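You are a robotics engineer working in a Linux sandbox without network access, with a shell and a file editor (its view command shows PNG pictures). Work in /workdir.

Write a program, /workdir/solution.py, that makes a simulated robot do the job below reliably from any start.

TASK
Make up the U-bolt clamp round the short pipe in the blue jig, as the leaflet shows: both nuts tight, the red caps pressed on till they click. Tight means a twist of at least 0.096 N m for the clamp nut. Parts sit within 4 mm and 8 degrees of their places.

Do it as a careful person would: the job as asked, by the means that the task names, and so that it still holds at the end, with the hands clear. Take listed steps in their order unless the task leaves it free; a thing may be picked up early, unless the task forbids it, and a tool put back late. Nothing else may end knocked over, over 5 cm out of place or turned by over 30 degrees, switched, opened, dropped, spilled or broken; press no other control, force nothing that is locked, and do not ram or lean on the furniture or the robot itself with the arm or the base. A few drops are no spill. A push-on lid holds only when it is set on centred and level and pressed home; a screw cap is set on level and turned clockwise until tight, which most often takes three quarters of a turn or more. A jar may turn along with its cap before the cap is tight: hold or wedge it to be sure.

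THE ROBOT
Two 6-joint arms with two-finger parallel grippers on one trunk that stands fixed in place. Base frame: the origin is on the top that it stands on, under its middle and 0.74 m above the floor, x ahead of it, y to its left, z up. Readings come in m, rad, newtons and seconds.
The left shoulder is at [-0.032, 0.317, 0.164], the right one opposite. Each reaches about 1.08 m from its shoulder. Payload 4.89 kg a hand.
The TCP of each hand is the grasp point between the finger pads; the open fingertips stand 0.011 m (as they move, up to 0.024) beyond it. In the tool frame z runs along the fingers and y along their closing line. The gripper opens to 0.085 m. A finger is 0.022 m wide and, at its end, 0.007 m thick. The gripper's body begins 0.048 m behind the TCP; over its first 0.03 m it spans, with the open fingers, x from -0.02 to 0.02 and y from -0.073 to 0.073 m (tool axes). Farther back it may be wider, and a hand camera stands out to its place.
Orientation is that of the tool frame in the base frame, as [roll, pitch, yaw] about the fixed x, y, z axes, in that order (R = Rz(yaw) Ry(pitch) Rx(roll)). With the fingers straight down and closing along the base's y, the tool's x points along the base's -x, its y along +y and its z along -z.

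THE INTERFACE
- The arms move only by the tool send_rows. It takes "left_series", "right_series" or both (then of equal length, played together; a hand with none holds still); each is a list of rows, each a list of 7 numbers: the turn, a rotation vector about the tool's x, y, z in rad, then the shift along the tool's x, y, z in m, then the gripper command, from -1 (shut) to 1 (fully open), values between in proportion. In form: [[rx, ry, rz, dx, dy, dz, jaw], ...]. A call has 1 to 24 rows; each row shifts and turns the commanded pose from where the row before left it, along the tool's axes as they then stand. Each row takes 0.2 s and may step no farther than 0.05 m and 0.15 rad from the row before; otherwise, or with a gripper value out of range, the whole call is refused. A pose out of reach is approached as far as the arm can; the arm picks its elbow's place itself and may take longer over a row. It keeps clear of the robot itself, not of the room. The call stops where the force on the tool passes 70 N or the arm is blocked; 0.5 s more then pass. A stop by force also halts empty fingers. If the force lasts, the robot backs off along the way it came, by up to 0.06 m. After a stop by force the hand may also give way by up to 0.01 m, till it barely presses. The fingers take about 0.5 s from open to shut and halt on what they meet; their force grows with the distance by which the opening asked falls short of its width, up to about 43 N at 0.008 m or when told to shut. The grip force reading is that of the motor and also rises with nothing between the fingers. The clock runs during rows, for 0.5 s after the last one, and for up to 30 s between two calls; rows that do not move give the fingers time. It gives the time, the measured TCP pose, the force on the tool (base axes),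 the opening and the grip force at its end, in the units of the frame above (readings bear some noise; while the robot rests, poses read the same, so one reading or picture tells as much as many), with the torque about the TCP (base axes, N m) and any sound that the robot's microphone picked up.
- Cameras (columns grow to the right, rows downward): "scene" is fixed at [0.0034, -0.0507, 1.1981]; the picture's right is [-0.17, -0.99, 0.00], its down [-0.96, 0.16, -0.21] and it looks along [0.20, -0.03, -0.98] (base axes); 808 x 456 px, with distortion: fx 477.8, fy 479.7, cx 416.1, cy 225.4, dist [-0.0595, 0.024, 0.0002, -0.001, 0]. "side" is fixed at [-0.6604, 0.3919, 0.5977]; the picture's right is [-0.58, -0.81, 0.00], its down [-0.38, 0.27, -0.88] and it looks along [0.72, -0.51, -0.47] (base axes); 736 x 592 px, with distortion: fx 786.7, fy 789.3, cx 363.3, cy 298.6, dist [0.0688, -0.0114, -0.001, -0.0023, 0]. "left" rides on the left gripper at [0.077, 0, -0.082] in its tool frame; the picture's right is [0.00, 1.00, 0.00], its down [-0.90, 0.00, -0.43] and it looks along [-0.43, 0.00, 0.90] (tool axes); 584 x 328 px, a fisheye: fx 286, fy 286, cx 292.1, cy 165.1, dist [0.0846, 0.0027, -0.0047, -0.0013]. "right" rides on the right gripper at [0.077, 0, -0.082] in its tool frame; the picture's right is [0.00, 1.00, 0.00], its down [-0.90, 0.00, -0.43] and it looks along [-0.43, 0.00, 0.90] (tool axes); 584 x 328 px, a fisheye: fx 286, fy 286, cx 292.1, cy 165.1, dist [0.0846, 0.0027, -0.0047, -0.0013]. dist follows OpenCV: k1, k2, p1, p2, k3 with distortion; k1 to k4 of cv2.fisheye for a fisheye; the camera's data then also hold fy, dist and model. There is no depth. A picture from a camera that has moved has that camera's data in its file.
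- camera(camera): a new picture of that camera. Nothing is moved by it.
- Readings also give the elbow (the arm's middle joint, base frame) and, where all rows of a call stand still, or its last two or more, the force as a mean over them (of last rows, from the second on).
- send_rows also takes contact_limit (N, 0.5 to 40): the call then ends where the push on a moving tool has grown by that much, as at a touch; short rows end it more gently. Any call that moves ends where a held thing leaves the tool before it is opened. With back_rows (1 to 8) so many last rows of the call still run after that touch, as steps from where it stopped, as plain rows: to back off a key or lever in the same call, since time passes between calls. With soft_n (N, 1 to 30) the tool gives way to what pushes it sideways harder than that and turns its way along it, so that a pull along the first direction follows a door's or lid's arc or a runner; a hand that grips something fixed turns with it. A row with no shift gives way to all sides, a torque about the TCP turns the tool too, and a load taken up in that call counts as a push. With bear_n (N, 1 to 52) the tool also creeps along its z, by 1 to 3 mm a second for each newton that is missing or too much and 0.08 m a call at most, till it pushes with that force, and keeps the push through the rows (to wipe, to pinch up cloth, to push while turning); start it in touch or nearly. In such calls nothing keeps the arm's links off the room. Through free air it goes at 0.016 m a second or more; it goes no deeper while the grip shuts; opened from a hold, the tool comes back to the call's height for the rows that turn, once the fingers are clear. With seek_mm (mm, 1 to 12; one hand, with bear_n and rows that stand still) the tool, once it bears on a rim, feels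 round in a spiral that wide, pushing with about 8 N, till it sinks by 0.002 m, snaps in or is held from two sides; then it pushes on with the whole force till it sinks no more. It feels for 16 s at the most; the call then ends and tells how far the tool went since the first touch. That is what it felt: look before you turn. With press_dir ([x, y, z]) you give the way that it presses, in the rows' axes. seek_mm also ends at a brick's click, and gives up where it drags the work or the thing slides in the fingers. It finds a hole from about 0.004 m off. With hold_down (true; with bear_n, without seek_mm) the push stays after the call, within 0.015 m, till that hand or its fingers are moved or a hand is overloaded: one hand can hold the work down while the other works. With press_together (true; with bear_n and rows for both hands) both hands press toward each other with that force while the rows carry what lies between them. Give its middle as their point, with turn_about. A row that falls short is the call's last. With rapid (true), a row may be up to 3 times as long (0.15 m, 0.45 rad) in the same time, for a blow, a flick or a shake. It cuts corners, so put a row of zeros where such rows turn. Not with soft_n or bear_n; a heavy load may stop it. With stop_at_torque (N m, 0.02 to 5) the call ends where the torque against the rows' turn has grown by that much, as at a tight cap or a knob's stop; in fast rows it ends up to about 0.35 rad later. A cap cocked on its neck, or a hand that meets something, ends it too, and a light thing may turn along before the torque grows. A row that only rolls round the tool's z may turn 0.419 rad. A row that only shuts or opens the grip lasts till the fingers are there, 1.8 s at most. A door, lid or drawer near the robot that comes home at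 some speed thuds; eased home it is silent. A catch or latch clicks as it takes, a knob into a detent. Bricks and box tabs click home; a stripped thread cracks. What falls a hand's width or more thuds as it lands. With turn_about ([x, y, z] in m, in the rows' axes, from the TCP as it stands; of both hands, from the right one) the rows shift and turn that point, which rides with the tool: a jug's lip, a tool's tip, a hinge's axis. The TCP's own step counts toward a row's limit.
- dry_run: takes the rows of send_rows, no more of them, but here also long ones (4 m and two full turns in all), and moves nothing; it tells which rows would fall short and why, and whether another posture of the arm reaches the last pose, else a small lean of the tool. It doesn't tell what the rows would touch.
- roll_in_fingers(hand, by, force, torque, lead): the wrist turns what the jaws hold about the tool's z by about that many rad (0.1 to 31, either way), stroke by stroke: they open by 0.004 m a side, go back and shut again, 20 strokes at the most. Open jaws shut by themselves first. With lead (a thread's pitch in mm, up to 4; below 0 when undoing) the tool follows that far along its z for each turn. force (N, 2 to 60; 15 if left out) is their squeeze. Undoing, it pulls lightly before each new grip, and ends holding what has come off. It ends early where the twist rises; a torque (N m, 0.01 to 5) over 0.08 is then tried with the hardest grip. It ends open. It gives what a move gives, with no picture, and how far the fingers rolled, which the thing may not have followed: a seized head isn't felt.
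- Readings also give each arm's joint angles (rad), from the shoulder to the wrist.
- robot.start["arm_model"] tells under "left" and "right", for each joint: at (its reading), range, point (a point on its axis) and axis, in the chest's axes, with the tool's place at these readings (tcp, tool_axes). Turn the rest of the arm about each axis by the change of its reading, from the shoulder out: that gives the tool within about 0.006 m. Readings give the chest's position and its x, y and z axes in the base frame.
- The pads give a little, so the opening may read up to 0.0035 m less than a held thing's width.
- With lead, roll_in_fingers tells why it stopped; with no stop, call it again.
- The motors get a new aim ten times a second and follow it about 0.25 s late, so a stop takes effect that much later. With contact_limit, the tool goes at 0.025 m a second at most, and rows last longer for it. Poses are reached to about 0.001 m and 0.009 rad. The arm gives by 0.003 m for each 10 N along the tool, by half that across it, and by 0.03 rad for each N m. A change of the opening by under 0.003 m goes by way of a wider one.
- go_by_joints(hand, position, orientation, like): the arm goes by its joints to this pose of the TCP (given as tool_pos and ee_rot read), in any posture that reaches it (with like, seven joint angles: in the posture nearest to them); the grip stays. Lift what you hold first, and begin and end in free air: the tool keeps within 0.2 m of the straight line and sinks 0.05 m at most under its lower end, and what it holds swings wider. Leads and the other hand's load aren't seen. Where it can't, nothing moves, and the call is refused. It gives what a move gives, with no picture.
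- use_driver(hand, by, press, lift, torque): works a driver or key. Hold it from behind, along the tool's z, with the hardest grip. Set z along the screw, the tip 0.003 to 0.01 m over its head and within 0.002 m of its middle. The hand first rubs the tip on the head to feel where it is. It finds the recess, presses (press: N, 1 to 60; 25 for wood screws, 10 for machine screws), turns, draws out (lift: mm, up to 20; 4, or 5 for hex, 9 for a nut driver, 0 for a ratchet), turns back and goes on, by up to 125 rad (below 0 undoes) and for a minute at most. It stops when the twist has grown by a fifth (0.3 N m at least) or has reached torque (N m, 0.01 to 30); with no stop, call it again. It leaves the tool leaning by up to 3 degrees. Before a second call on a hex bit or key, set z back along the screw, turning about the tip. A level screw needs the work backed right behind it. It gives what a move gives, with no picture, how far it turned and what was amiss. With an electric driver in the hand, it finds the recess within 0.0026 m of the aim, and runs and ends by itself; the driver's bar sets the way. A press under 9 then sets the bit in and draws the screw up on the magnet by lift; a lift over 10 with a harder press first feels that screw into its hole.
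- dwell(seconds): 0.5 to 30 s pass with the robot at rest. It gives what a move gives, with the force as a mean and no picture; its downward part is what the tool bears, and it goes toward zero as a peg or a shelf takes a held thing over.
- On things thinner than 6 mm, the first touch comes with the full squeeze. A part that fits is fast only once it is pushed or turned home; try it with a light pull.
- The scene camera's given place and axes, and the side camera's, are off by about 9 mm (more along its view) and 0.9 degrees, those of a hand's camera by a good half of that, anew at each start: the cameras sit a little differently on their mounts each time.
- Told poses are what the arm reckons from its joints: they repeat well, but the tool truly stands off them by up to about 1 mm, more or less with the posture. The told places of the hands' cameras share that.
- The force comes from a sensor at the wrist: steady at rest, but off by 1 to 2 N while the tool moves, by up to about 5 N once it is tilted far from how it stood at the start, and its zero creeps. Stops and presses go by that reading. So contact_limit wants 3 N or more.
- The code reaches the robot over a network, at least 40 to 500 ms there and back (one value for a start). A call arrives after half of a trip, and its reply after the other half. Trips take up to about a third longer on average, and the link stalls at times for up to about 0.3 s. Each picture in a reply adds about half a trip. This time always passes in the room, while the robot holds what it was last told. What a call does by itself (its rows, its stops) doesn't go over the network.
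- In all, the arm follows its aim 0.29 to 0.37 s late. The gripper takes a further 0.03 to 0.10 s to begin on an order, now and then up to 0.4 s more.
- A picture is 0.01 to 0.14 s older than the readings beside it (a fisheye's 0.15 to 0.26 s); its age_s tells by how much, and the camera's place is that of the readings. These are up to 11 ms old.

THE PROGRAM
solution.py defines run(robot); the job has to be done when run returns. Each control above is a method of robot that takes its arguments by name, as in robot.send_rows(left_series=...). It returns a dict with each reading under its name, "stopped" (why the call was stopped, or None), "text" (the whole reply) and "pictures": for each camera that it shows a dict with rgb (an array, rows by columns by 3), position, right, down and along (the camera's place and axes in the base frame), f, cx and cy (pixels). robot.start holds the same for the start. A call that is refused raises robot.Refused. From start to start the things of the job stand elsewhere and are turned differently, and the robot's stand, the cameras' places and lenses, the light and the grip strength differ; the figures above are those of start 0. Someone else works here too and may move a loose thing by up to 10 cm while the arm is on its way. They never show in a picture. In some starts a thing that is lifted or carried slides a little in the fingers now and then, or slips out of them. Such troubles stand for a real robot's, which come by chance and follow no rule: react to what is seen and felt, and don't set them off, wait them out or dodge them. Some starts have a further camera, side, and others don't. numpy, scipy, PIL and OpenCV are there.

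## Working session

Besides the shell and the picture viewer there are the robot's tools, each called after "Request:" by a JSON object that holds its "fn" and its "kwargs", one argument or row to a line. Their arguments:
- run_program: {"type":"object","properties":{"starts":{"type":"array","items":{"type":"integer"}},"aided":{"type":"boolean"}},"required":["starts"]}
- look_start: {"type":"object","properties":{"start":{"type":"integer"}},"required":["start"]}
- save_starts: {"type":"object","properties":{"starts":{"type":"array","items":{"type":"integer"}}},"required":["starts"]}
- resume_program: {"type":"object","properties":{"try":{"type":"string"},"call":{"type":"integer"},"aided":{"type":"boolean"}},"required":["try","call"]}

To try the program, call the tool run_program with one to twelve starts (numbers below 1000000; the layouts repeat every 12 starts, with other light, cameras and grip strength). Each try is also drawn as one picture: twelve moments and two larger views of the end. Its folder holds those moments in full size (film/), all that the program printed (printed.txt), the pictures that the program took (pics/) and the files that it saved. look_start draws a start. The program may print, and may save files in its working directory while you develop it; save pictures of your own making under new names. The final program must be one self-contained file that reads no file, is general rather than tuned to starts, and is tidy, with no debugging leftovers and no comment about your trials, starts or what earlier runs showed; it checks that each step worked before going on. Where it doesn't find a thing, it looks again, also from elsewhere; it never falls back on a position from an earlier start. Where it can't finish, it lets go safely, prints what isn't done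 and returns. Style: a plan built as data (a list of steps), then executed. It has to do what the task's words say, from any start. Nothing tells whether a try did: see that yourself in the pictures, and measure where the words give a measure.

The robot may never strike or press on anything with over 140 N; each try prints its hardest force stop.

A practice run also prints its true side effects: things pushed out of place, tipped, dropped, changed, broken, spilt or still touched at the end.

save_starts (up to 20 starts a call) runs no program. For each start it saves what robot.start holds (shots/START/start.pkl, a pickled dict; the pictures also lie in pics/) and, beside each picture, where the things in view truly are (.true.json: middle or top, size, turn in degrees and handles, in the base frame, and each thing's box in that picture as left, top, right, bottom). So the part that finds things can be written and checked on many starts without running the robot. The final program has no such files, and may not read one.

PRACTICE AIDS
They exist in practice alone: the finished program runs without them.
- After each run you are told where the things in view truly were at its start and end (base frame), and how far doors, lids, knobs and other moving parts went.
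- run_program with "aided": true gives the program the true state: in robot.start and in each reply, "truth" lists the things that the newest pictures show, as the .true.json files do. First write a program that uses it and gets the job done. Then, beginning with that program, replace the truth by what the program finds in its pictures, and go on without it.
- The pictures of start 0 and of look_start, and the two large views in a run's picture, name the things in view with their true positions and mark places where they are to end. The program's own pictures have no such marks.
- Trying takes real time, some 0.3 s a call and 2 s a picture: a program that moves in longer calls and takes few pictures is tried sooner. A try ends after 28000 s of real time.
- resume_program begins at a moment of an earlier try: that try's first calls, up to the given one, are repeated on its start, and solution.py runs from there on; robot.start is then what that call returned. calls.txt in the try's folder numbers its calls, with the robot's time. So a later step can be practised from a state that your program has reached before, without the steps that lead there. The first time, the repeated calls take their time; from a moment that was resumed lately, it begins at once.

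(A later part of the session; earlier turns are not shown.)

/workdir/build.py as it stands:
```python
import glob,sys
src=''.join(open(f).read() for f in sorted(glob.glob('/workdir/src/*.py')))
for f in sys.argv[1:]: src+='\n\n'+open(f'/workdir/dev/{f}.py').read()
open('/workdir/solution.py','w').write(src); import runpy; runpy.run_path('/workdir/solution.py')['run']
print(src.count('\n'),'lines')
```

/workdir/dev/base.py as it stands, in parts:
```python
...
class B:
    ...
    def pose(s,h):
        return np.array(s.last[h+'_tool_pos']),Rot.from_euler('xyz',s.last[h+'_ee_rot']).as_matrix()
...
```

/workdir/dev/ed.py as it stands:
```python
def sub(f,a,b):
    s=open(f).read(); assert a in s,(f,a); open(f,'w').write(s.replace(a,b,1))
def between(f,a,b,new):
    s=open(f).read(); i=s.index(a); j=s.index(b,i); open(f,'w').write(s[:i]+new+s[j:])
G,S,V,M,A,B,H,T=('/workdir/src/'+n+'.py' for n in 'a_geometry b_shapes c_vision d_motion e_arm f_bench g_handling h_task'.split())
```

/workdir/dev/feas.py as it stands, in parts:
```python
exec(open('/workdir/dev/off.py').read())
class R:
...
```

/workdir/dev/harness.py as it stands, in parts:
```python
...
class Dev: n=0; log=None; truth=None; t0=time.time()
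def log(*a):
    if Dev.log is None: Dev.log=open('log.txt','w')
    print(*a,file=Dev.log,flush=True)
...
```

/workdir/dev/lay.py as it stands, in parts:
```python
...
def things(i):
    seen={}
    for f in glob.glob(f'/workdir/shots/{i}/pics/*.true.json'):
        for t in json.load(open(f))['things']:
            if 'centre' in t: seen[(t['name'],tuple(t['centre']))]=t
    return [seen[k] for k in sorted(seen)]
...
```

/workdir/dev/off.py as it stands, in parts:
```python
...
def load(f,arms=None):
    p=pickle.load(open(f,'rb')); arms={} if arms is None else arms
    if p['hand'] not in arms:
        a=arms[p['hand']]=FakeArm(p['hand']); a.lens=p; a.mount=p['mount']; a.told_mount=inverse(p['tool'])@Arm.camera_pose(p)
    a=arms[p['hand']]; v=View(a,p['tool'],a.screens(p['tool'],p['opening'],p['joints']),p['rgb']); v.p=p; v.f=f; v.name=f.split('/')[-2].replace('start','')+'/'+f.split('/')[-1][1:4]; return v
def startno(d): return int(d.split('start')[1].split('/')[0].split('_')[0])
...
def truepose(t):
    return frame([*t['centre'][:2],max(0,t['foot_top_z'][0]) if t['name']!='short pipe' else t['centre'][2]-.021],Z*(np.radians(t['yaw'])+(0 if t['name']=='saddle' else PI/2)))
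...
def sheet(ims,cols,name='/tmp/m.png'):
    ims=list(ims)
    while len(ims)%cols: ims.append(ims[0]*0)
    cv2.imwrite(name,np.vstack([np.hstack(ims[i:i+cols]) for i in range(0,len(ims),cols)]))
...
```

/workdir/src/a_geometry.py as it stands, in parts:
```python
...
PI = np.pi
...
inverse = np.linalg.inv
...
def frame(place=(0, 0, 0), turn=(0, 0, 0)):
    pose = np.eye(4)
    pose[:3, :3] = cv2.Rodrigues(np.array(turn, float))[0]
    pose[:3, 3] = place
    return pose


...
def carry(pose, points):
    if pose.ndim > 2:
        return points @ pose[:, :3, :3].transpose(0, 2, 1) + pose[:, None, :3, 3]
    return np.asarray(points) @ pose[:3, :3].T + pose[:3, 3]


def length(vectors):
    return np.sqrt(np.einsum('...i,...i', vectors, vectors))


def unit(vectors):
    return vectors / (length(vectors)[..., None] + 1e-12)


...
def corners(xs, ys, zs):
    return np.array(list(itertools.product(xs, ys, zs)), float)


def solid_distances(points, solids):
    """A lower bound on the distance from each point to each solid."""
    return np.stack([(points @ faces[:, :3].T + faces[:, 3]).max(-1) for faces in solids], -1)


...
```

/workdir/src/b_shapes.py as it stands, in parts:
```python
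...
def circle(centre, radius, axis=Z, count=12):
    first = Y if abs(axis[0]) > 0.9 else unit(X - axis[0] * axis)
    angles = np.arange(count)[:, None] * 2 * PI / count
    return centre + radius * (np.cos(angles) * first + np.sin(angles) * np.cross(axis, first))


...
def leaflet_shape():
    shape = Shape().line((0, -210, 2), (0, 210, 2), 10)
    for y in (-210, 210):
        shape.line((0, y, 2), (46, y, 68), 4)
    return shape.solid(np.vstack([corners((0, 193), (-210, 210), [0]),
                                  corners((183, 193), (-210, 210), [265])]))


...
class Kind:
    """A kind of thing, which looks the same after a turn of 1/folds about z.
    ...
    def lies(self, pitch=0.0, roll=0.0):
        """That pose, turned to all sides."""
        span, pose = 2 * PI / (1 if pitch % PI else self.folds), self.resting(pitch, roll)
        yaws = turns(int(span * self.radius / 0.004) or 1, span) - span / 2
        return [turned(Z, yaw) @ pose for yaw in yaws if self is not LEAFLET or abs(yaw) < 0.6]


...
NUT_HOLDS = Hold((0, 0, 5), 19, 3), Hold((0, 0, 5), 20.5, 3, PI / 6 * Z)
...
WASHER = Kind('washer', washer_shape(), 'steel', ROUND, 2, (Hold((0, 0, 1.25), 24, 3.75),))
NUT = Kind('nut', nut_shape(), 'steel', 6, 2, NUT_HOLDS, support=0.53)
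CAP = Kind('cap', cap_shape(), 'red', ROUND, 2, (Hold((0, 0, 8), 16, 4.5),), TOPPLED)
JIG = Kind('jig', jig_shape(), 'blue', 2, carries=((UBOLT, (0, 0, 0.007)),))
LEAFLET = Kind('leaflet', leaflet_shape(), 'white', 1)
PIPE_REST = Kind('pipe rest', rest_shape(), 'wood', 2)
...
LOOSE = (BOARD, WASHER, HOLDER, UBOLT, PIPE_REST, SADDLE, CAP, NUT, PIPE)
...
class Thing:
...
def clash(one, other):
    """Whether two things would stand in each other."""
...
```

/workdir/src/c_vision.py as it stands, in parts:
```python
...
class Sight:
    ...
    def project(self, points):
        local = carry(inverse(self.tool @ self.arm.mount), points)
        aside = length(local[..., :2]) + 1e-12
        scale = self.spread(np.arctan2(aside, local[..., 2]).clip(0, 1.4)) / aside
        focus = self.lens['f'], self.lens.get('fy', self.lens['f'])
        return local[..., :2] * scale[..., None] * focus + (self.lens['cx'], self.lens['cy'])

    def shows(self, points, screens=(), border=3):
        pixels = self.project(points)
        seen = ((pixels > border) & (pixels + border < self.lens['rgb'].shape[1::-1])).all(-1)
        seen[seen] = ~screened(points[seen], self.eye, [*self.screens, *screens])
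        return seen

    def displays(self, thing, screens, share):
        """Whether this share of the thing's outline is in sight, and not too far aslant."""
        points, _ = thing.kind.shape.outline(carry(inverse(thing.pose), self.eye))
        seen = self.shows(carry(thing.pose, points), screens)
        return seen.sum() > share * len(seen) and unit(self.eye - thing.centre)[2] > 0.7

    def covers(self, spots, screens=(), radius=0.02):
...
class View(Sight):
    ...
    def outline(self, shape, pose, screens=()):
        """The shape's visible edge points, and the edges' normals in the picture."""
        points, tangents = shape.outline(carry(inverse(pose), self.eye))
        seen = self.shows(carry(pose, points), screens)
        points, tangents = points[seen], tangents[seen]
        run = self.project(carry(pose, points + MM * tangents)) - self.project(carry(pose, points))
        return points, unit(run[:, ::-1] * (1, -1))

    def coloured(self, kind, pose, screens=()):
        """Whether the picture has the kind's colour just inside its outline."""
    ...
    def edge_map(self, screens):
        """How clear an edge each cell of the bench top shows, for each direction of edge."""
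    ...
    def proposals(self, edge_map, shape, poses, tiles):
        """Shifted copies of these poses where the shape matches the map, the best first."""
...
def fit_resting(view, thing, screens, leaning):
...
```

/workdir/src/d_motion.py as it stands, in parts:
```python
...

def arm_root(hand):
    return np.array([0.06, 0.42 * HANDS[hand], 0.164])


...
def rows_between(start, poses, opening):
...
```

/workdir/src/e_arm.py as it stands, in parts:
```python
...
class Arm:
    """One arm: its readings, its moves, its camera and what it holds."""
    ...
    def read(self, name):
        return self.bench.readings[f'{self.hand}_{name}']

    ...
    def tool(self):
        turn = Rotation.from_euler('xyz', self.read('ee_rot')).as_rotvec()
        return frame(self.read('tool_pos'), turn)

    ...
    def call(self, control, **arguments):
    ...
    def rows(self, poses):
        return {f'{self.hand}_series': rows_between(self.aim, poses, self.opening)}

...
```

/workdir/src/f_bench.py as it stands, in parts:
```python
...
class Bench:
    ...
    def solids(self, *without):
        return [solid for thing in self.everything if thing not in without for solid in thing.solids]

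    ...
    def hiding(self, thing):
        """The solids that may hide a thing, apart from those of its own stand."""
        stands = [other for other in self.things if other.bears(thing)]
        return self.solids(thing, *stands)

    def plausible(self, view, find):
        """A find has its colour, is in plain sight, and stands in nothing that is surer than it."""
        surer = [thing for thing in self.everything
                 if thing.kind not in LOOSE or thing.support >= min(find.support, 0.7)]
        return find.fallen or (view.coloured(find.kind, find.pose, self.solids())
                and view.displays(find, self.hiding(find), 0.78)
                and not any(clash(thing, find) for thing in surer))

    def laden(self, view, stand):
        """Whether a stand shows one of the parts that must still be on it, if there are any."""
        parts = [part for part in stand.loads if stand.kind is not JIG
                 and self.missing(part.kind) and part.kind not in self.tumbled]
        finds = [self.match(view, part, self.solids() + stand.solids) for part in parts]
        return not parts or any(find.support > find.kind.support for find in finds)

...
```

Request:
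{"fn": "run_program", "kwargs": {
  "starts": [22,29,30,27,31,33],
  "aided": true
}}

```text
start 22: the program ran to its end; ended at 1063 s after 447 calls; force stops 0; side effects: none; picture: runs/030_start22/film.png
truly, at the start (base frame, m): u-bolt middle [0.26, 0.15, 0.051], turned -72.0 degrees; short pipe middle [0.371, 0.317, 0.021], turned -90.0 degrees; saddle middle [0.054, 0.109, 0.008], turned 76.0 degrees; clamp washer middle [0.231, -0.222, 0.027], turned -114.0 degrees; clamp washer middle [0.209, -0.274, 0.027], turned -114.0 degrees; clamp nut middle [0.259, -0.117, 0.005], turned -169.0 degrees; red thread cap middle [0.023, -0.109, 0.008], turned -51.0 degrees; clamp nut middle [0.1, -0.11, 0.005], turned -72.0 degrees; red thread cap middle [0.11, -0.026, 0.008], turned 109.0 degrees; leaflet middle [0.458, -0.069, 0.133], turned -87.0 degrees; black holder middle [0.26, 0.151, 0.026], turned -72.0 degrees; rack post middle [0.261, -0.614, 0.128], turned -90.0 degrees
truly, at the end (base frame, m): u-bolt middle [0.19, -0.03, 0.051], turned -90.0 degrees; short pipe middle [0.188, -0.03, 0.042], turned -91.0 degrees; saddle middle [0.19, -0.031, 0.063], turned 90.0 degrees; clamp washer middle [0.19, -0.003, 0.074], turned 9.0 degrees; clamp washer middle [0.19, -0.059, 0.072], turned -122.0 degrees; clamp nut middle [0.19, -0.06, 0.079], turned -150.0 degrees; red thread cap middle [0.191, -0.004, 0.096], turned -126.0 degrees; clamp nut middle [0.191, -0.004, 0.081], turned -93.0 degrees; red thread cap middle [0.19, -0.06, 0.093], turned 125.0 degrees
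The clamp is made up: both nuts are tight and both caps have clicked.

start 29: the program ran to its end; ended at 1137 s after 481 calls; force stops 0; side effects: none; picture: runs/030_start29/film.png
truly, at the start (base frame, m): u-bolt middle [0.25, 0.151, 0.051], turned -76.0 degrees; short pipe middle [0.027, 0.094, 0.021], turned 95.0 degrees; saddle middle [0.375, 0.29, 0.008], turned 120.0 degrees; clamp washer middle [0.233, -0.261, 0.027], turned -93.0 degrees; clamp washer middle [0.23, -0.317, 0.027], turned -93.0 degrees; clamp nut middle [0.4, -0.342, 0.005], turned -5.0 degrees; red thread cap middle [0.194, -0.17, 0.008], turned -46.0 degrees; clamp nut middle [0.067, -0.058, 0.005], turned 100.0 degrees; red thread cap middle [0.041, -0.264, 0.008], turned 8.0 degrees; leaflet middle [0.457, -0.03, 0.133], turned -93.0 degrees; rack post middle [0.261, -0.614, 0.128], turned -90.0 degrees; rack post middle [0.261, -0.686, 0.128], turned -90.0 degrees
truly, at the end (base frame, m): u-bolt middle [0.19, -0.029, 0.051], turned -90.0 degrees; short pipe middle [0.191, -0.03, 0.042], turned 89.0 degrees; saddle middle [0.19, -0.03, 0.063], turned 90.0 degrees; clamp washer middle [0.19, -0.001, 0.073], turned -1.0 degrees; clamp washer middle [0.19, -0.057, 0.073], turned -91.0 degrees; clamp nut middle [0.191, -0.001, 0.08], turned 30.0 degrees; red thread cap middle [0.191, -0.001, 0.094], turned -35.0 degrees; clamp nut middle [0.191, -0.057, 0.08], turned -30.0 degrees; red thread cap middle [0.191, -0.057, 0.095], turned 49.0 degrees
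The clamp is made up: both nuts are tight and both caps have clicked.

start 30: the program ran to its end; ended at 1177 s after 557 calls; force stops 0; side effects: none; picture: runs/030_start30/film.png
truly, at the start (base frame, m): u-bolt middle [0.285, 0.073, 0.051], turned -91.0 degrees; short pipe middle [0.097, 0.16, 0.021], turned -114.0 degrees; saddle middle [0.303, -0.123, 0.008], turned -147.0 degrees; clamp washer middle [0.272, -0.242, 0.027], turned -71.0 degrees; clamp washer middle [0.289, -0.295, 0.027], turned -71.0 degrees; clamp nut middle [0.101, -0.229, 0.005], turned -173.0 degrees; red thread cap middle [0.138, -0.32, 0.008], turned -48.0 degrees; clamp nut middle [-0.019, -0.347, 0.005], turned 139.0 degrees; red thread cap middle [0.087, -0.16, 0.008], turned 76.0 degrees; leaflet middle [0.483, -0.113, 0.133], turned -97.0 degrees; rack post middle [0.261, -0.664, 0.128], turned -90.0 degrees; rack post middle [0.261, -0.736, 0.128], turned -90.0 degrees; black holder middle [0.286, 0.073, 0.026], turned -91.0 degrees; post holder middle [0.265, -0.7, 0.015], turned -90.0 degrees; washer board middle [0.28, -0.268, 0.015], turned -71.0 degrees; yellow sign middle [0.151, -0.74, 0.03], turned -90.0 degrees
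truly, at the end (base frame, m): u-bolt middle [0.19, -0.08, 0.051], turned -90.0 degrees; short pipe middle [0.192, -0.08, 0.042], turned 91.0 degrees; saddle middle [0.19, -0.081, 0.063], turned -90.0 degrees; clamp washer middle [0.191, -0.053, 0.074], turned -122.0 degrees; clamp washer middle [0.191, -0.109, 0.072], turned -16.0 degrees; clamp nut middle [0.191, -0.053, 0.081], turned -149.0 degrees; red thread cap middle [0.191, -0.109, 0.094], turned -99.0 degrees; clamp nut middle [0.191, -0.109, 0.08], turned 150.0 degrees; red thread cap middle [0.191, -0.053, 0.095], turned 91.0 degrees
lay the pipe between its legs: the pipe slipped out of the fingers
put on the right nut: the left arm fell short
The clamp is made up: both nuts are tight and both caps have clicked.

start 27: the program ran to its end; ended at 1094 s after 507 calls; force stops 0; side effects: none; picture: runs/030_start27/film.png
truly, at the start (base frame, m): u-bolt middle [0.229, 0.18, 0.051], turned -90.0 degrees; short pipe middle [0.054, 0.249, 0.021], turned -18.0 degrees; saddle middle [0.31, 0.031, 0.008], turned 48.0 degrees; clamp washer middle [0.168, -0.142, 0.027], turned -97.0 degrees; clamp washer middle [0.161, -0.197, 0.027], turned -97.0 degrees; clamp nut middle [0.178, -0.309, 0.005], turned 119.0 degrees; red thread cap middle [0.167, 0.123, 0.008], turned -132.0 degrees; clamp nut middle [-0.023, -0.097, 0.005], turned 99.0 degrees; red thread cap middle [0.322, -0.164, 0.008], turned 36.0 degrees; leaflet middle [0.471, 0.028, 0.133], turned -87.0 degrees; black holder middle [0.23, 0.18, 0.026], turned -90.0 degrees; washer board middle [0.164, -0.17, 0.015], turned -97.0 degrees
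truly, at the end (base frame, m): u-bolt middle [0.19, -0.029, 0.051], turned -90.0 degrees; short pipe middle [0.191, -0.03, 0.042], turned -90.0 degrees; saddle middle [0.19, -0.029, 0.063], turned 90.0 degrees; clamp washer middle [0.191, -0.001, 0.072], turned -16.0 degrees; clamp washer middle [0.191, -0.057, 0.074], turned -91.0 degrees; clamp nut middle [0.191, -0.057, 0.08], turned -149.0 degrees; red thread cap middle [0.191, -0.057, 0.095], turned -176.0 degrees; clamp nut middle [0.191, -0.001, 0.08], turned 30.0 degrees; red thread cap middle [0.191, -0.001, 0.094], turned 17.0 degrees
The clamp is made up: both nuts are tight and both caps have clicked.

start 31: the program ran to its end; ended at 43 s after 24 calls; force stops 0; side effects: none; picture: runs/030_start31/film.png
truly, at the start (base frame, m): u-bolt middle [0.287, 0.115, 0.051], turned -88.0 degrees; short pipe middle [0.278, -0.01, 0.021], turned -1.0 degrees; saddle middle [0.063, -0.096, 0.008], turned -45.0 degrees; clamp washer middle [0.302, -0.264, 0.027], turned -74.0 degrees; clamp washer middle [0.318, -0.318, 0.027], turned -74.0 degrees; clamp nut middle [-0.018, -0.178, 0.005], turned -38.0 degrees; red thread cap middle [0.291, -0.123, 0.008], turned 81.0 degrees; clamp nut middle [0.291, -0.166, 0.005], turned 39.0 degrees; red thread cap middle [0.116, -0.304, 0.008], turned -11.0 degrees; rack post middle [0.261, -0.664, 0.128], turned -90.0 degrees; leaflet middle [0.459, 0.036, 0.133], turned -89.0 degrees; rack post middle [0.261, -0.736, 0.128], turned -90.0 degrees; washer board middle [0.31, -0.291, 0.015], turned -74.0 degrees; post holder middle [0.265, -0.7, 0.015], turned -90.0 degrees; yellow sign middle [0.151, -0.74, 0.03], turned -90.0 degrees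; bin rail middle [0.115, -0.74, 0.033], turned -90.0 degrees
truly, at the end (base frame, m): u-bolt middle [0.287, 0.115, 0.051], turned -88.0 degrees; short pipe middle [0.278, -0.01, 0.021], turned -1.0 degrees; saddle middle [0.063, -0.096, 0.008], turned -45.0 degrees; clamp washer middle [0.302, -0.264, 0.027], turned -74.0 degrees; clamp washer middle [0.318, -0.318, 0.027], turned -74.0 degrees; clamp nut middle [-0.018, -0.178, 0.005], turned -38.0 degrees; red thread cap middle [0.291, -0.123, 0.008], turned 81.0 degrees; clamp nut middle [0.291, -0.166, 0.005], turned 39.0 degrees; red thread cap middle [0.116, -0.304, 0.008], turned -11.0 degrees
find the jig: the right hand cannot get over the jig
find the jig: the right hand cannot get over the jig
find the jig: the right hand cannot get over the jig
find the jig: the right hand cannot get over the jig
find the jig: the right hand cannot get over the jig
find the jig: the right hand cannot get over the jig
find the jig: the right hand cannot get over the jig
find the jig: the right hand cannot get over the jig
Not done: find the jig; find the parts; stand the U-bolt in the jig; lay the pipe between its legs; put the saddle over the legs; put on the left washer; put on the right washer; put on the left nut; put on the right nut; run both nuts down; tighten both nuts; put on the left cap; put on the right cap; press the left cap till it clicks; press the right cap till it clicks; set the clamp upright

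start 33: the program ran to its end; ended at 1064 s after 436 calls; force stops 0; side effects: none; picture: runs/030_start33/film.png
truly, at the start (base frame, m): u-bolt middle [0.201, 0.088, 0.051], turned -61.0 degrees; short pipe middle [0.316, 0.292, 0.021], turned 110.0 degrees; saddle middle [0.319, 0.187, 0.008], turned 80.0 degrees; clamp washer middle [0.216, -0.274, 0.027], turned -90.0 degrees; clamp washer middle [0.216, -0.33, 0.027], turned -90.0 degrees; clamp nut middle [0.004, -0.281, 0.005], turned -58.0 degrees; red thread cap middle [0.234, -0.211, 0.008], turned 43.0 degrees; clamp nut middle [0.129, -0.259, 0.005], turned 89.0 degrees; red thread cap middle [0.241, -0.176, 0.008], turned 2.0 degrees; leaflet middle [0.472, -0.113, 0.133], turned -89.0 degrees; rack post middle [0.261, -0.664, 0.128], turned -90.0 degrees; rack post middle [0.261, -0.736, 0.128], turned -90.0 degrees; washer board middle [0.216, -0.302, 0.015], turned -90.0 degrees
truly, at the end (base frame, m): u-bolt middle [0.19, -0.08, 0.051], turned -90.0 degrees; short pipe middle [0.191, -0.08, 0.042], turned 91.0 degrees; saddle middle [0.19, -0.08, 0.063], turned 90.0 degrees; clamp washer middle [0.19, -0.052, 0.073], turned -61.0 degrees; clamp washer middle [0.191, -0.108, 0.073], turned -93.0 degrees; clamp nut middle [0.191, -0.109, 0.08], turned -30.0 degrees; red thread cap middle [0.192, -0.109, 0.094], turned 25.0 degrees; clamp nut middle [0.191, -0.053, 0.08], turned 91.0 degrees; red thread cap middle [0.191, -0.053, 0.096], turned 18.0 degrees
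put the saddle over the legs: the saddle slipped out of the fingers
The clamp is made up: both nuts are tight and both caps have clicked.
```

```bash
cd /workdir && cut -c1-170 runs/030_start31/log.txt | head -50; for s in 30 33; do echo == $s; grep -B4 -A14 "SETBACK" runs/030_start$s/log.txt | cut -c1-170; done
```

```text
STEP find the jig #2
#3 glide<rise<find_jig r 2.6 cpu0 [ 369.  -473.9  369.3] F [-0.3, -0.2, -0.7] op 0.0853 0.0  
#4 glide<rise<find_jig l 3.9 cpu0 [467.4 -80.8 370.1] F [0.0, 0.1, 0.9] op 0.0853 0.1  
#6 follow<park<travel l 10.4 cpu1 [-44.5 178.4 715.6] F [0.0, 0.4, -0.1] op 0.0853 0.1  
#7 follow<park<travel l 12.7 cpu1 [-125.1  154.3  693.9] F [0.3, 0.3, 0.5] op 0.0853 0.0  
#9 follow<travel<search r 15.0 cpu1 [ 359.9 -300.2  369.7] F [-0.1, -0.8, -0.7] op 0.0048 0.0  
#10 look search<find_jig<carry_out
    scan v10 leaflet [506.1 -40.6] 0.53 
    scan v10 leaflet [506.1 -41.6] 0.51 
    scan v10 leaflet [506.6 -89.9] 0.43 
    scan v10 jig [191.1 -82.3] 0.70 
#11 follow<travel<search r 21.1 cpu5 [ 259.4 -200.1  370.2] F [-0.2, -0.3, -0.5] op 0.0048 0.0  
#12 look search<find_jig<carry_out
    keep v12 jig [189.8 -82.8] 0.65 
    scan v12 leaflet [ 503.8 -171.5] 0.42 err 212.3
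    scan v12 leaflet [507.1 -94.2] 0.45 err 138.8
    scan v12 leaflet [ 508.3 -168.9] 0.52 err 210.7
#14 follow<travel<search r 27.0 cpu7 [ 260.6 -100.2  370.3] F [0.6, 0.2, 0.4] op 0.0048 0.1  
#15 look search<find_jig<carry_out
    keep v15 jig [194.8 -80. ] 0.74 
    scan v15 leaflet [ 80. -88.] 0.86 err 398.7
    scan v15 leaflet [101.  -38.8] 0.49 err 365.7
SETBACK the right hand cannot get over the jig
#16 glide<rise<find_jig r 30.2 cpu8 [ 260.6 -100.2  370.3] F [0.7, 0.1, 0.7] op 0.0853 0.0  
SETBACK the right hand cannot get over the jig
#17 glide<rise<find_jig r 31.5 cpu8 [ 260.6 -100.2  370.3] F [0.8, 0.2, 0.5] op 0.0853 0.1  
SETBACK the right hand cannot get over the jig
#18 glide<rise<find_jig r 32.8 cpu8 [ 260.6 -100.2  370.3] F [0.8, 0.0, 0.8] op 0.0853 0.0  
SETBACK the right hand cannot get over the jig
#19 glide<rise<find_jig r 34.1 cpu8 [ 260.6 -100.2  370.3] F [0.4, 0.1, 0.7] op 0.0853 0.1  
SETBACK the right hand cannot get over the jig
#20 glide<rise<find_jig r 35.4 cpu8 [ 260.6 -100.2  370.3] F [0.9, 0.2, 0.7] op 0.0853 0.1  
SETBACK the right hand cannot get over the jig
#21 glide<rise<find_jig r 36.6 cpu8 [ 260.6 -100.2  370.3] F [0.6, 0.0, 0.3] op 0.0853 0.0  
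SETBACK the right hand cannot get over the jig
#22 glide<rise<find_jig r 37.9 cpu8 [ 260.6 -100.2  370.3] F [0.4, 0.1, 0.7] op 0.0853 0.1  
SETBACK the right hand cannot get over the jig
STEP let go #22
#24 follow<park<stand_back r 43.3 cpu8 [-220.7 -308.9  698.9] F [0.2, -0.1, -0.1] op 0.0853 0.0  
== 30
#100 jaws<pick_up<pick_up r 182.2 cpu34 [124.6 147.8  34.8] F [-0.1, -0.9, 0.6] op 0.0421 21.4  
#101 glide<pick_up<pick_up r 183.9 cpu34 [124.4 147.5  54.1] F [0.8, -0.2, -3.6] op 0.0421 22.1  
#102 glide<rise<pick_up r 185.9 cpu34 [125.5 147.7 156.9] F [0.0, -0.7, -2.5] op 0.0421 22.2  
#104 follow<travel<insert r 188.2 cpu34 [213.4 -16.5 161.1] F [-0.5, 0.0, 0.1] op 0.0313 0.1 stopped in row 8 (right hand): the held thing left the tool; the commanded po
SETBACK the pipe slipped out of the fingers
#106 follow<travel<search r 193.4 cpu36 [299.5  19.7 200.5] F [-0.5, -0.5, -0.1] op 0.0048 0.1  
#107 look search<fetch<mount
    keep v107 saddle [ 303.2 -123.9] 0.93 err 0.9
    scan v107 pipe [188.9  25.8] 0.73 err 0.2
    scan v107 pipe [213.1  47. ] 0.46 err 32.0
#108 jaws<may_descend<choose_grasp r 197.0 cpu38 [299.5  19.8 200.5] F [0.9, -0.3, -0.3] op 0.0589 0.0  
GRASP pipe right 0 plain roomy [162.  37.  34.] [-0. -0. -1.]
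#111 follow<travel<pick_up r 200.2 cpu38 [161.7  36.6 150.5] F [-0.1, -0.1, -0.1] op 0.0589 0.0  
#112 look pick_up<pick_up<fetch
    keep v112 cap [  87.1 -160.5] 0.75 err 0.5
    keep v112 pipe [189.2  25.9] 0.78 err 0.3
#113 feel<pick_up<pick_up r 205.2 cpu38 [161.7  36.7  78.1] F [-0.3, -0.1, -0.1] op 0.0589 0.1  
#114 look pick_up<pick_up<fetch
    keep v114 pipe [188.5  26.4] 0.51 err 0.6
--
    keep v289 nut [ -19.5 -346.5] 0.68 err 0.7
#290 feel<pick_up<pick_up l 455.1 cpu45 [ -29.7 -339.7   79.2] F [0.7, 0.5, 0.9] op 0.0283 0.1  
    AIM [ -29.  -338.6   66.1]
#291 glide<settle<settle l 456.1 cpu45 [ -29.7 -339.7   79.2] F [0.8, 0.6, 1.0] op 0.0283 0.1  {'left hand out of reach, approached as far as the arm can': 'row 1 (row 1:
SETBACK the left arm fell short
#292 jaws<release<back_off l 457.0 cpu45 [ -29.7 -339.7   79.2] F [0.9, 0.3, 1.1] op 0.0283 0.0  
#293 glide<rise<back_off l 458.6 cpu45 [ -29.9 -339.8  149. ] F [1.0, 0.5, 0.4] op 0.0283 0.1  
#294 jaws<may_descend<choose_grasp l 460.9 cpu45 [ -29.9 -339.8  148.9] F [1.0, 0.2, 0.7] op 0.0269 0.1  
#295 DRY may_follow<may_descend<choose_grasp would fall short: row 18 (row 18: the arm would meet the robot's body; short by 0.076 m and 0.0 rad; another posture of the a
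#296 jaws<may_descend<choose_grasp l 462.1 cpu46 [ -29.9 -339.8  148.9] F [0.9, 0.4, 0.8] op 0.0269 0.0  
#297 DRY may_follow<may_descend<choose_grasp .071 m and 0.0 rad; no clear posture reaches the last pose from here; it does with the tool turned by [-0.244, 0.035, -0.105]
#298 jaws<may_descend<choose_grasp l 463.3 cpu46 [ -29.9 -339.8  148.9] F [0.9, 0.2, 0.5] op 0.0269 0.1  
#299 DRY may_follow<may_descend<choose_grasp 0.076 m and 0.0 rad; no clear posture reaches the last pose from here; it does with the tool turned by [0.087, -0.227, 0.105]
#300 jaws<may_descend<choose_grasp l 464.6 cpu46 [ -29.9 -339.8  148.9] F [0.9, 0.3, 0.7] op 0.0269 0.0  
#301 DRY may_follow<may_descend<choose_grasp .094 m and 0.0 rad; no clear posture reaches the last pose from here; it does with the tool turned by [-0.105, -0.227, 0.035]
#302 jaws<may_descend<choose_grasp l 465.8 cpu46 [ -29.9 -339.8  148.9] F [1.0, 0.3, 0.5] op 0.0269 0.0  
#303 DRY may_follow<may_descend<choose_grasp 085 m and 0.0 rad; no clear posture reaches the last pose from here; it does with the tool turned by [-0.209, -0.157, -0.035]
#304 jaws<may_descend<choose_grasp l 466.9 cpu46 [ -29.9 -339.8  148.9] F [1.0, 0.3, 0.6] op 0.0269 0.1  
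#305 DRY may_follow<may_descend<choose_grasp 0.078 m and 0.0 rad; no clear posture reaches the last pose from here; it does with the tool turned by [0.087, -0.244, 0.052]
== 33
#136 glide<settle<settle r 263.3 cpu43 [319.1 186.   71.8] F [-0.1, -0.2, 1.0] op 0.0431 0.1  
#137 feel<pick_up<pick_up r 266.6 cpu43 [319.2 185.9  32.3] F [-0.4, -1.0, 0.9] op 0.0431 0.0  
#138 jaws<pick_up<pick_up r 267.8 cpu43 [319.2 186.   32.5] F [-0.8, -0.2, 1.2] op 0.026 25.2  
#139 glide<pick_up<pick_up r 269.9 cpu43 [319.4 185.9  52.3] F [0.1, -0.1, 0.9] op 0.0152 0.0 stopped in row 5 (right hand): the held thing left the tool; the commanded p
SETBACK the saddle slipped out of the fingers
#140 jaws<release<back_off r 270.9 cpu43 [319.4 185.9  52.3] F [-0.1, -0.3, 1.3] op 0.0152 0.0  
#141 glide<rise<back_off r 272.7 cpu43 [319.1 185.6 150.3] F [-0.8, 0.6, 0.4] op 0.0152 0.1  
#142 follow<travel<search r 276.1 cpu44 [199.8 220.  199.6] F [-0.2, 0.3, 0.1] op 0.0048 0.2  
#143 look search<fetch<mount
    keep v143 holder [201.1  87.7] 0.87 err 0.3
    keep v143 pipe rest [200.  239.9] 0.88 err 0.1
    scan v143 saddle [318.4 186.2] 0.95 err 1.0
    scan v143 saddle [321.4 201.5] 0.44 err 14.7
    scan v143 saddle [315.9 173.8] 0.43 err 13.6
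#144 jaws<may_descend<choose_grasp r 278.5 cpu45 [199.9 220.  199.6] F [0.1, -0.1, 0.5] op 0.0429 0.0  
GRASP saddle right 0 plain roomy [318. 186.  33.] [-0.  0. -1.]
#146 follow<travel<pick_up r 280.5 cpu45 [318.2 185.8 149.8] F [-0.2, 0.1, 1.5] op 0.0429 0.0  
#147 look pick_up<pick_up<fetch
    keep v147 pipe rest [200.1 240.8] 0.80 err 0.8
```

```bash
cd /workdir && export OMP_NUM_THREADS=1 && cat > /tmp/lf.py <<'E'
exec(open('/workdir/dev/off.py').read())
ims=[]
arms={}
for n in (10,12,15):
    v=load(glob.glob(f'/workdir/runs/030_start31/v{n:03d}*')[0],arms)
    im=v.p['rgb'][...,::-1].copy()
    P=frame((.459,.036,0),Z*np.radians(1))@frame(-.0965*X)
    for u in v.project(carry(P,LEAFLET.shape.edges[:,:3])): cv2.circle(im,tuple(np.round(u).astype(int).tolist()),1,(0,255,0),-1)
    em=v.edge_map(())
    grid=frame((.19,-.08,0))[:3,3]+corners(np.arange(-.24+.035,.33,.07),np.arange(-.45+.035,.52,.07),[0])
    for k,p in enumerate(v.proposals(em,LEAFLET.shape,LEAFLET.lies(),grid)):
        if p[0,3]<.1 and v.displays(Thing(LEAFLET,p),(),.78) and v.coloured(LEAFLET,p):
            f=fit_resting(v,Thing(LEAFLET,p),(),False); print(n,k,f.pose[:3,3],f.support)
            for u in v.project(carry(f.pose,LEAFLET.shape.edges[:,:3])): cv2.circle(im,tuple(np.round(u).astype(int).tolist()),1,(0,0,255),-1)
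            break
    ims.append(im)
sheet(ims,2)
E
python /tmp/lf.py
```

```text
15 8 [-0.062 -0.105  0.   ] 0.8511357287376679
```

View /tmp/m.png

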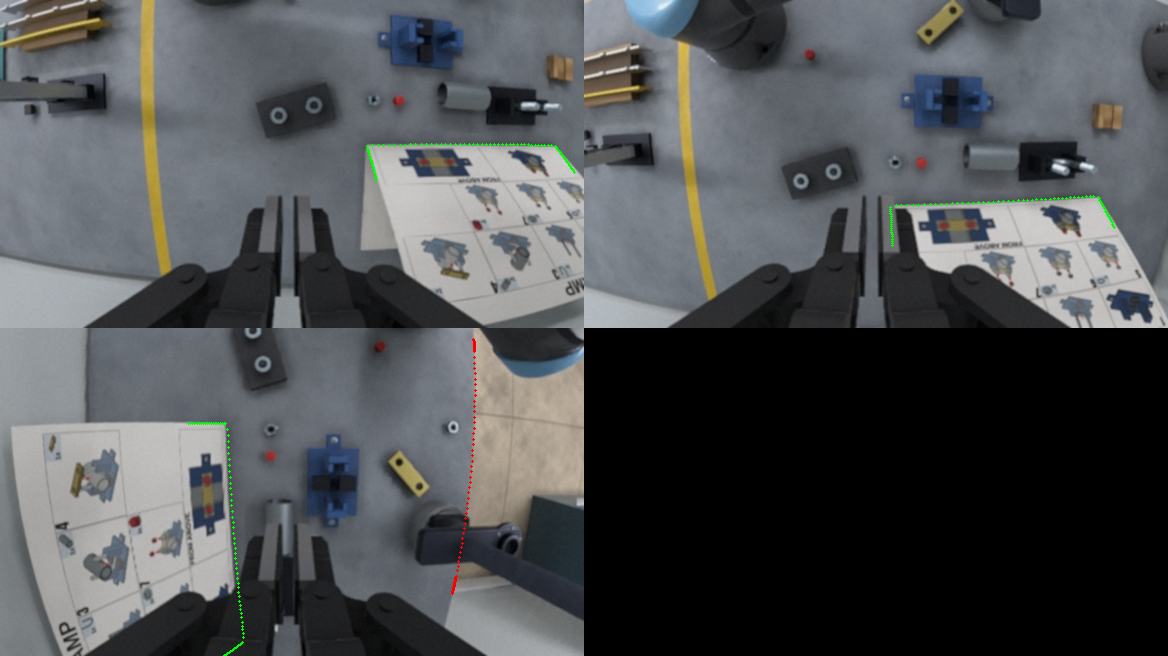

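```bash
cd /workdir && export OMP_NUM_THREADS=1 && cat > /tmp/lf.py <<'E'
exec(open('/workdir/dev/off.py').read())
grid=np.array([.15,-.1,0])+corners(np.arange(-.24+.035,.33,.07),np.arange(-.45+.035,.52,.07),[0])
for d in sorted(glob.glob('/workdir/runs/0[123][0-9]_*'))[int(sys.argv[1])::2]:
    fs=sorted(glob.glob(d+'/v0[01]*_search.pkl'))
    T=[t for t in lay.things(startno(d)%12) if t['name']=='leaflet']
    if not fs or not T: continue
    P=truepose(T[0])@frame(-.0965*X); out=[]; arms={}
    for f in fs:
        v=load(f,arms)
        if v.tool[2,3]<.3: continue
        em=v.edge_map(()); good=[];bad=[]
        for p in itertools.islice((p for p in v.proposals(em,LEAFLET.shape,LEAFLET.lies(),grid) if v.displays(Thing(LEAFLET,p),(),.78) and v.coloured(LEAFLET,p)),3):
            r=fit_resting(v,Thing(LEAFLET,p),(),False); (good if length(r.pose[:3,3]-P[:3,3])<.02 else bad).append(r.support)
        out.append(f'{max(good+[0]):.2f}/{max(bad+[0]):.2f}')
    print(d[-11:],*out,end=' | ',flush=True)
E
python - <<'E'
exec(open('/workdir/dev/ed.py').read())
sub(V,"""        points, _ = thing.kind.shape.outline(carry(inverse(thing.pose), self.eye))
        seen = self.shows(carry(thing.pose, points), screens)
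        return seen.sum() > share * len(seen) and unit(self.eye - thing.centre)[2] > 0.7
""","""        shape, pose = thing.kind.shape, thing.pose
        seen = self.shows(carry(pose, shape.outline(carry(inverse(pose), self.eye))[0]), screens)
        steep = max(unit(self.eye - point)[2] for point in (thing.centre, pose[:3, 3]))
        return seen.sum() > share * len(seen) and steep > 0.7
""")
E
(python /tmp/lf.py 0 > /tmp/f1 2>&1 & python /tmp/lf.py 1 > /tmp/f2 2>&1; wait); cat /tmp/f1 /tmp/f2
```

```text
012_start20 0.00/0.53 | 013_start21 0.00/0.59 | 013_start23 0.82/0.67 | 014_start23 0.73/0.56 | 014_start25 0.85/0.45 | 014_start27 0.87/0.54 | 014_start29 0.82/0.60 | 014_start31 0.84/0.65 | 014_start34 0.85/0.74 | 015_start21 0.81/0.00 0.69/0.61 0.00/0.80 | 015_start31 0.84/0.63 | 017_start21 0.79/0.00 0.75/0.62 0.00/0.83 | 017_start28 0.53/0.58 0.81/0.00 | 024_start24 0.69/0.58 0.00/0.55 | 024_start26 0.84/0.59 | 024_start29 0.81/0.65 | 024_start31 0.83/0.63 | 028_start36 0.78/0.61 0.86/0.75 | 028_start38 0.79/0.62 | 029_start36 0.78/0.58 0.86/0.74 | 030_start27 0.85/0.50 | 030_start30 0.76/0.52 | 030_start33 0.85/0.75 | 013_start20 0.00/0.54 | 013_start22 0.88/0.57 | 014_start21 0.82/0.00 | 014_start24 0.70/0.00 0.00/0.50 | 014_start26 0.88/0.58 | 014_start28 0.51/0.58 | 014_start30 0.88/0.68 | 014_start32 0.89/0.52 | 015_start20 0.88/0.53 | 015_start28 0.53/0.58 0.82/0.00 | 017_start20 0.90/0.58 | 017_start23 0.74/0.56 | 024_start22 0.90/0.56 | 024_start25 0.84/0.55 0.00/0.85 0.86/0.61 0.00/0.59 0.85/0.56 0.00/0.42 | 024_start27 0.85/0.53 | 024_start30 0.89/0.68 | 028_start37 0.87/0.53 | 028_start41 0.84/0.57 | 030_start22 0.84/0.66 | 030_start29 0.82/0.67 | 030_start31 0.73/0.65 0.73/0.58 0.00/0.85 | 
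```

```bash
cd /workdir && grep -c "not where it was seen" runs/0[123]*/log.txt | grep -v ":0" ; python - <<'E'
exec(open('/workdir/dev/ed.py').read())
between(B,"    def plausible(self","    def laden(",'''    def plausible(self, view, find):
        """A find has its colour, is in plain sight, and stands in nothing surer than itself."""
        if find.fallen:
            return True
        surer = [thing for thing in self.everything
                 if thing.kind not in LOOSE or thing.support >= min(find.support, 0.7)]
        return (view.coloured(find.kind, find.pose, self.solids())
                and view.displays(find, self.hiding(find), 0.78)
                and solid_distances(FEET, find.solids).min() > 0.035
                and not any(clash(thing, find) for thing in surer))

''')
sub(M,"""

def arm_root(hand):""","""FEET = np.array([[0, 0, 0], [0.06, -0.42, 0], [0.06, 0.42, 0]])


def arm_root(hand):""")
sub(S,"LEAFLET = Kind('leaflet', leaflet_shape(), 'white', 1)","LEAFLET = Kind('leaflet', leaflet_shape(), 'white', 1, support=0.66)")
sub(S,"2, NUT_HOLDS, support=0.53)","2, NUT_HOLDS, ((PI / 2, PI / 6),), support=0.53)")
E
cat > dev/drops.py <<'E'
# development only: lets each part fall once on its way, to practise the recovery
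Dev.drop=None; Dev.armed=False; Dev.rng=np.random.default_rng(int(os.getcwd().split('/')[-1].replace('_start','')) if '_start' in os.getcwd() else 0)
_send=Arm.send
def send(s,poses,**o):
    if s.load and Dev.drop is not None and not o:
        prev=s.aim
        for i,p in enumerate(poses):
            Dev.drop-=length((p[:3,3]-prev[:3,3])[:2]); prev=p
            if Dev.drop<0 and i<21:
                Dev.drop=None; part=poses[:i+3]; rows=rows_between(s.aim,part,s.opening)
                for r in rows[i:]: r[6]=min(1,2*(s.grasp.width+.008)/.085-1)
                s.call('send_rows',**{f'{s.hand}_series':rows}); s.aim=s.tool
                log('DROP',s.load.kind.name,((p[:3,3]-s.jig[:3,3])*1000).round())
                return _send(s,[s.aim])
    return _send(s,poses,**o)
Arm.send=send
_carry2=carry_out
def carry_out(b,step):
    Dev.drop=None; Dev.armed=step.action is mount and step.kind.name in DROPPED
    return _carry2(b,step)
_pick2=pick_up
def pick_up(g):
    if Dev.armed and g.final: Dev.armed=False; Dev.drop=Dev.rng.uniform(.1,.9)*length((g.tool-g.arm.jig)[:2,3])
    return _pick2(g)
DROPPED='pipe saddle washer nut cap'
E
python build.py harness drops; sed -n 14,26p src/d_motion.py
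```

```text
runs/015_start28/log.txt:1
runs/015_start31/log.txt:1
runs/017_start21/log.txt:1
runs/017_start28/log.txt:1
runs/024_start31/log.txt:7
runs/029_start36/log.txt:1
1890 lines
# Capsules of an arm: foot, shoulder, upper arm, elbow, forearm and three wrist links.
LINK_RADII = np.array([0.082, 0.066, 0.058, 0.06, 0.042, 0.042, 0.042, 0.042])
LINK_BALLS = [0, 4, 9, 4, 12, 6, 5, 5]
# Capsules of the camera mast between the arms: start, end, radius.
MAST = np.array([[0, 0, 0, 0, 0, 0.035, 0.052],
                 [0, 0, 0.1, -0.1, 0, 0.5, 0.02],
                 [-0.07, 0.012, 0.1, 0.064, 0.012, 0.1, 0.018],
                 [-0.07, -0.012, 0.1, 0.064, -0.012, 0.1, 0.018],
                 [-0.1, 0, 0.5, -0.2, 0, 0.9, 0.035],
                 [-0.24, 0, 0.9, -0.1, 0, 0.9, 0.08]])
FEET = np.array([[0, 0, 0], [0.06, -0.42, 0], [0.06, 0.42, 0]])
```

Request:
{"fn": "run_program", "kwargs": {
  "starts": [31,40,44],
  "aided": true
}}

```text
start 31: the program ran to its end; ended at 611 s after 293 calls; force stops 0; side effects: none; picture: runs/031_start31/film.png
truly, at the start (base frame, m): u-bolt middle [0.287, 0.115, 0.051], turned -88.0 degrees; short pipe middle [0.278, -0.01, 0.021], turned -1.0 degrees; saddle middle [0.063, -0.096, 0.008], turned -45.0 degrees; clamp washer middle [0.302, -0.264, 0.027], turned -74.0 degrees; clamp washer middle [0.318, -0.318, 0.027], turned -74.0 degrees; clamp nut middle [-0.018, -0.178, 0.005], turned -38.0 degrees; red thread cap middle [0.291, -0.123, 0.008], turned 81.0 degrees; clamp nut middle [0.291, -0.166, 0.005], turned 39.0 degrees; red thread cap middle [0.116, -0.304, 0.008], turned -11.0 degrees; rack post middle [0.261, -0.664, 0.128], turned -90.0 degrees; leaflet middle [0.459, 0.036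, 0.133], turned -89.0 degrees; rack post middle [0.261, -0.736, 0.128], turned -90.0 degrees; washer board middle [0.31, -0.291, 0.015], turned -74.0 degrees; post holder middle [0.265, -0.7, 0.015], turned -90.0 degrees; yellow sign middle [0.151, -0.74, 0.03], turned -90.0 degrees; bin rail middle [0.115, -0.74, 0.033], turned -90.0 degrees
truly, at the end (base frame, m): u-bolt middle [0.19, -0.08, 0.051], turned -90.0 degrees; short pipe middle [0.366, 0.031, 0.021], turned -15.0 degrees; saddle middle [0.063, -0.096, 0.008], turned -45.0 degrees; clamp washer middle [0.302, -0.264, 0.027], turned -74.0 degrees; clamp washer middle [0.318, -0.318, 0.027], turned -74.0 degrees; clamp nut middle [-0.018, -0.178, 0.005], turned -38.0 degrees; red thread cap middle [0.291, -0.123, 0.008], turned 81.0 degrees; clamp nut middle [0.291, -0.166, 0.005], turned 39.0 degrees; red thread cap middle [0.116, -0.304, 0.008], turned -11.0 degrees
lay the pipe between its legs: the pipe is not where it was seen
lay the pipe between its legs: the pipe slipped out of the fingers
lay the pipe between its legs: no pipe is to be seen
lay the pipe between its legs: neither hand can get at the pipe
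lay the pipe between its legs: no pipe is to be seen
lay the pipe between its legs: neither hand can get at the pipe
lay the pipe between its legs: neither hand can get at the pipe
lay the pipe between its legs: neither hand can get at the pipe
Not done: lay the pipe between its legs; put the saddle over the legs; put on the left washer; put on the right washer; put on the left nut; put on the right nut; run both nuts down; tighten both nuts; put on the left cap; put on the right cap; press the left cap till it clicks; press the right cap till it clicks; set the clamp upright

start 40: the program ran to its end; ended at 504 s after 253 calls; force stops 0; side effects: uc pipe on the floor; picture: runs/031_start40/film.png
truly, at the start (base frame, m): u-bolt middle [0.224, 0.102, 0.051], turned -96.0 degrees; short pipe middle [0.108, 0.107, 0.021], turned 120.0 degrees; saddle middle [0.045, -0.103, 0.008], turned 112.0 degrees; clamp washer middle [0.235, -0.328, 0.027], turned -104.0 degrees; clamp washer middle [0.222, -0.382, 0.027], turned -104.0 degrees; clamp nut middle [0.081, -0.189, 0.005], turned -43.0 degrees; red thread cap middle [0.252, -0.178, 0.008], turned 34.0 degrees; clamp nut middle [0.259, 0.009, 0.005], turned -135.0 degrees; red thread cap middle [0.166, -0.217, 0.008], turned 160.0 degrees; leaflet middle [0.438, 0.011, 0.133], turned -98.0 degrees; rack post middle [0.261, -0.664, 0.128], turned -90.0 degrees; rack post middle [0.261, -0.736, 0.128], turned -90.0 degrees; washer board middle [0.228, -0.355, 0.015], turned -104.0 degrees; black holder middle [0.225, 0.102, 0.026], turned -96.0 degrees; post holder middle [0.265, -0.7, 0.015], turned -90.0 degrees
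truly, at the end (base frame, m): u-bolt middle [0.19, -0.079, 0.051], turned -90.0 degrees; short pipe middle [-0.367, -0.064, -0.719], turned -20.0 degrees; saddle middle [0.045, -0.103, 0.008], turned 112.0 degrees; clamp washer middle [0.235, -0.328, 0.027], turned -104.0 degrees; clamp washer middle [0.222, -0.382, 0.027], turned -104.0 degrees; clamp nut middle [0.081, -0.189, 0.005], turned -43.0 degrees; red thread cap middle [0.252, -0.178, 0.008], turned 34.0 degrees; clamp nut middle [0.259, 0.009, 0.005], turned -135.0 degrees; red thread cap middle [0.166, -0.217, 0.008], turned 160.0 degrees
lay the pipe between its legs: the pipe slipped out of the fingers
lay the pipe between its legs: neither hand can get at the pipe
lay the pipe between its legs: the pipe is not where it was seen
lay the pipe between its legs: the pipe slipped out of the fingers
lay the pipe between its legs: no pipe is to be seen
lay the pipe between its legs: the pipe is not where it was seen
lay the pipe between its legs: the pipe is not where it was seen
lay the pipe between its legs: neither hand can get at the pipe
Not done: lay the pipe between its legs; put the saddle over the legs; put on the left washer; put on the right washer; put on the left nut; put on the right nut; run both nuts down; tighten both nuts; put on the left cap; put on the right cap; press the left cap till it clicks; press the right cap till it clicks; set the clamp upright

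start 44: the program ran to its end; ended at 715 s after 431 calls; force stops 0; side effects: none; picture: runs/031_start44/film.png
truly, at the start (base frame, m): u-bolt middle [0.157, 0.113, 0.051], turned -63.0 degrees; short pipe middle [0.245, 0.042, 0.021], turned -111.0 degrees; saddle middle [0.06, 0.255, 0.008], turned 143.0 degrees; clamp washer middle [0.25, -0.281, 0.027], turned -76.0 degrees; clamp washer middle [0.264, -0.336, 0.027], turned -76.0 degrees; clamp nut middle [0.088, -0.069, 0.005], turned -13.0 degrees; red thread cap middle [0.154, -0.219, 0.008], turned 162.0 degrees; clamp nut middle [0.052, -0.273, 0.005], turned 147.0 degrees; red thread cap middle [0.282, -0.094, 0.008], turned 164.0 degrees; leaflet middle [0.446, -0.094, 0.133], turned -81.0 degrees; rack post middle [0.261, -0.664, 0.128], turned -90.0 degrees
truly, at the end (base frame, m): u-bolt middle [0.19, -0.08, 0.051], turned -91.0 degrees; short pipe middle [0.19, -0.08, 0.042], turned -91.0 degrees; saddle middle [0.19, -0.08, 0.063], turned -90.0 degrees; clamp washer middle [0.321, -0.204, 0.001], turned -50.0 degrees; clamp washer middle [0.19, -0.053, 0.074], turned -72.0 degrees; clamp nut middle [0.088, -0.069, 0.005], turned -13.0 degrees; red thread cap middle [0.154, -0.219, 0.008], turned 162.0 degrees; clamp nut middle [0.052, -0.273, 0.005], turned 147.0 degrees; red thread cap middle [0.282, -0.094, 0.008], turned 164.0 degrees
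lay the pipe between its legs: the pipe slipped out of the fingers
put the saddle over the legs: the saddle slipped out of the fingers
put on the left washer: the washer slipped out of the fingers
put on the right washer: the fingers did not close squarely on the washer
put on the right washer: the fingers did not close squarely on the washer
put on the right washer: the fingers did not close squarely on the washer
put on the right washer: the fingers did not close squarely on the washer
put on the right washer: stopped in row 1 (left hand): the held thing left the tool; the commanded pose is now the measured one
put on the right washer: the washer is not where it was seen
put on the right washer: the fingers did not close squarely on the washer
put on the right washer: the washer slipped out of the fingers
Not done: put on the right washer; put on the left nut; put on the right nut; run both nuts down; tighten both nuts; put on the left cap; put on the right cap; press the left cap till it clicks; press the right cap till it clicks; set the clamp upright
```

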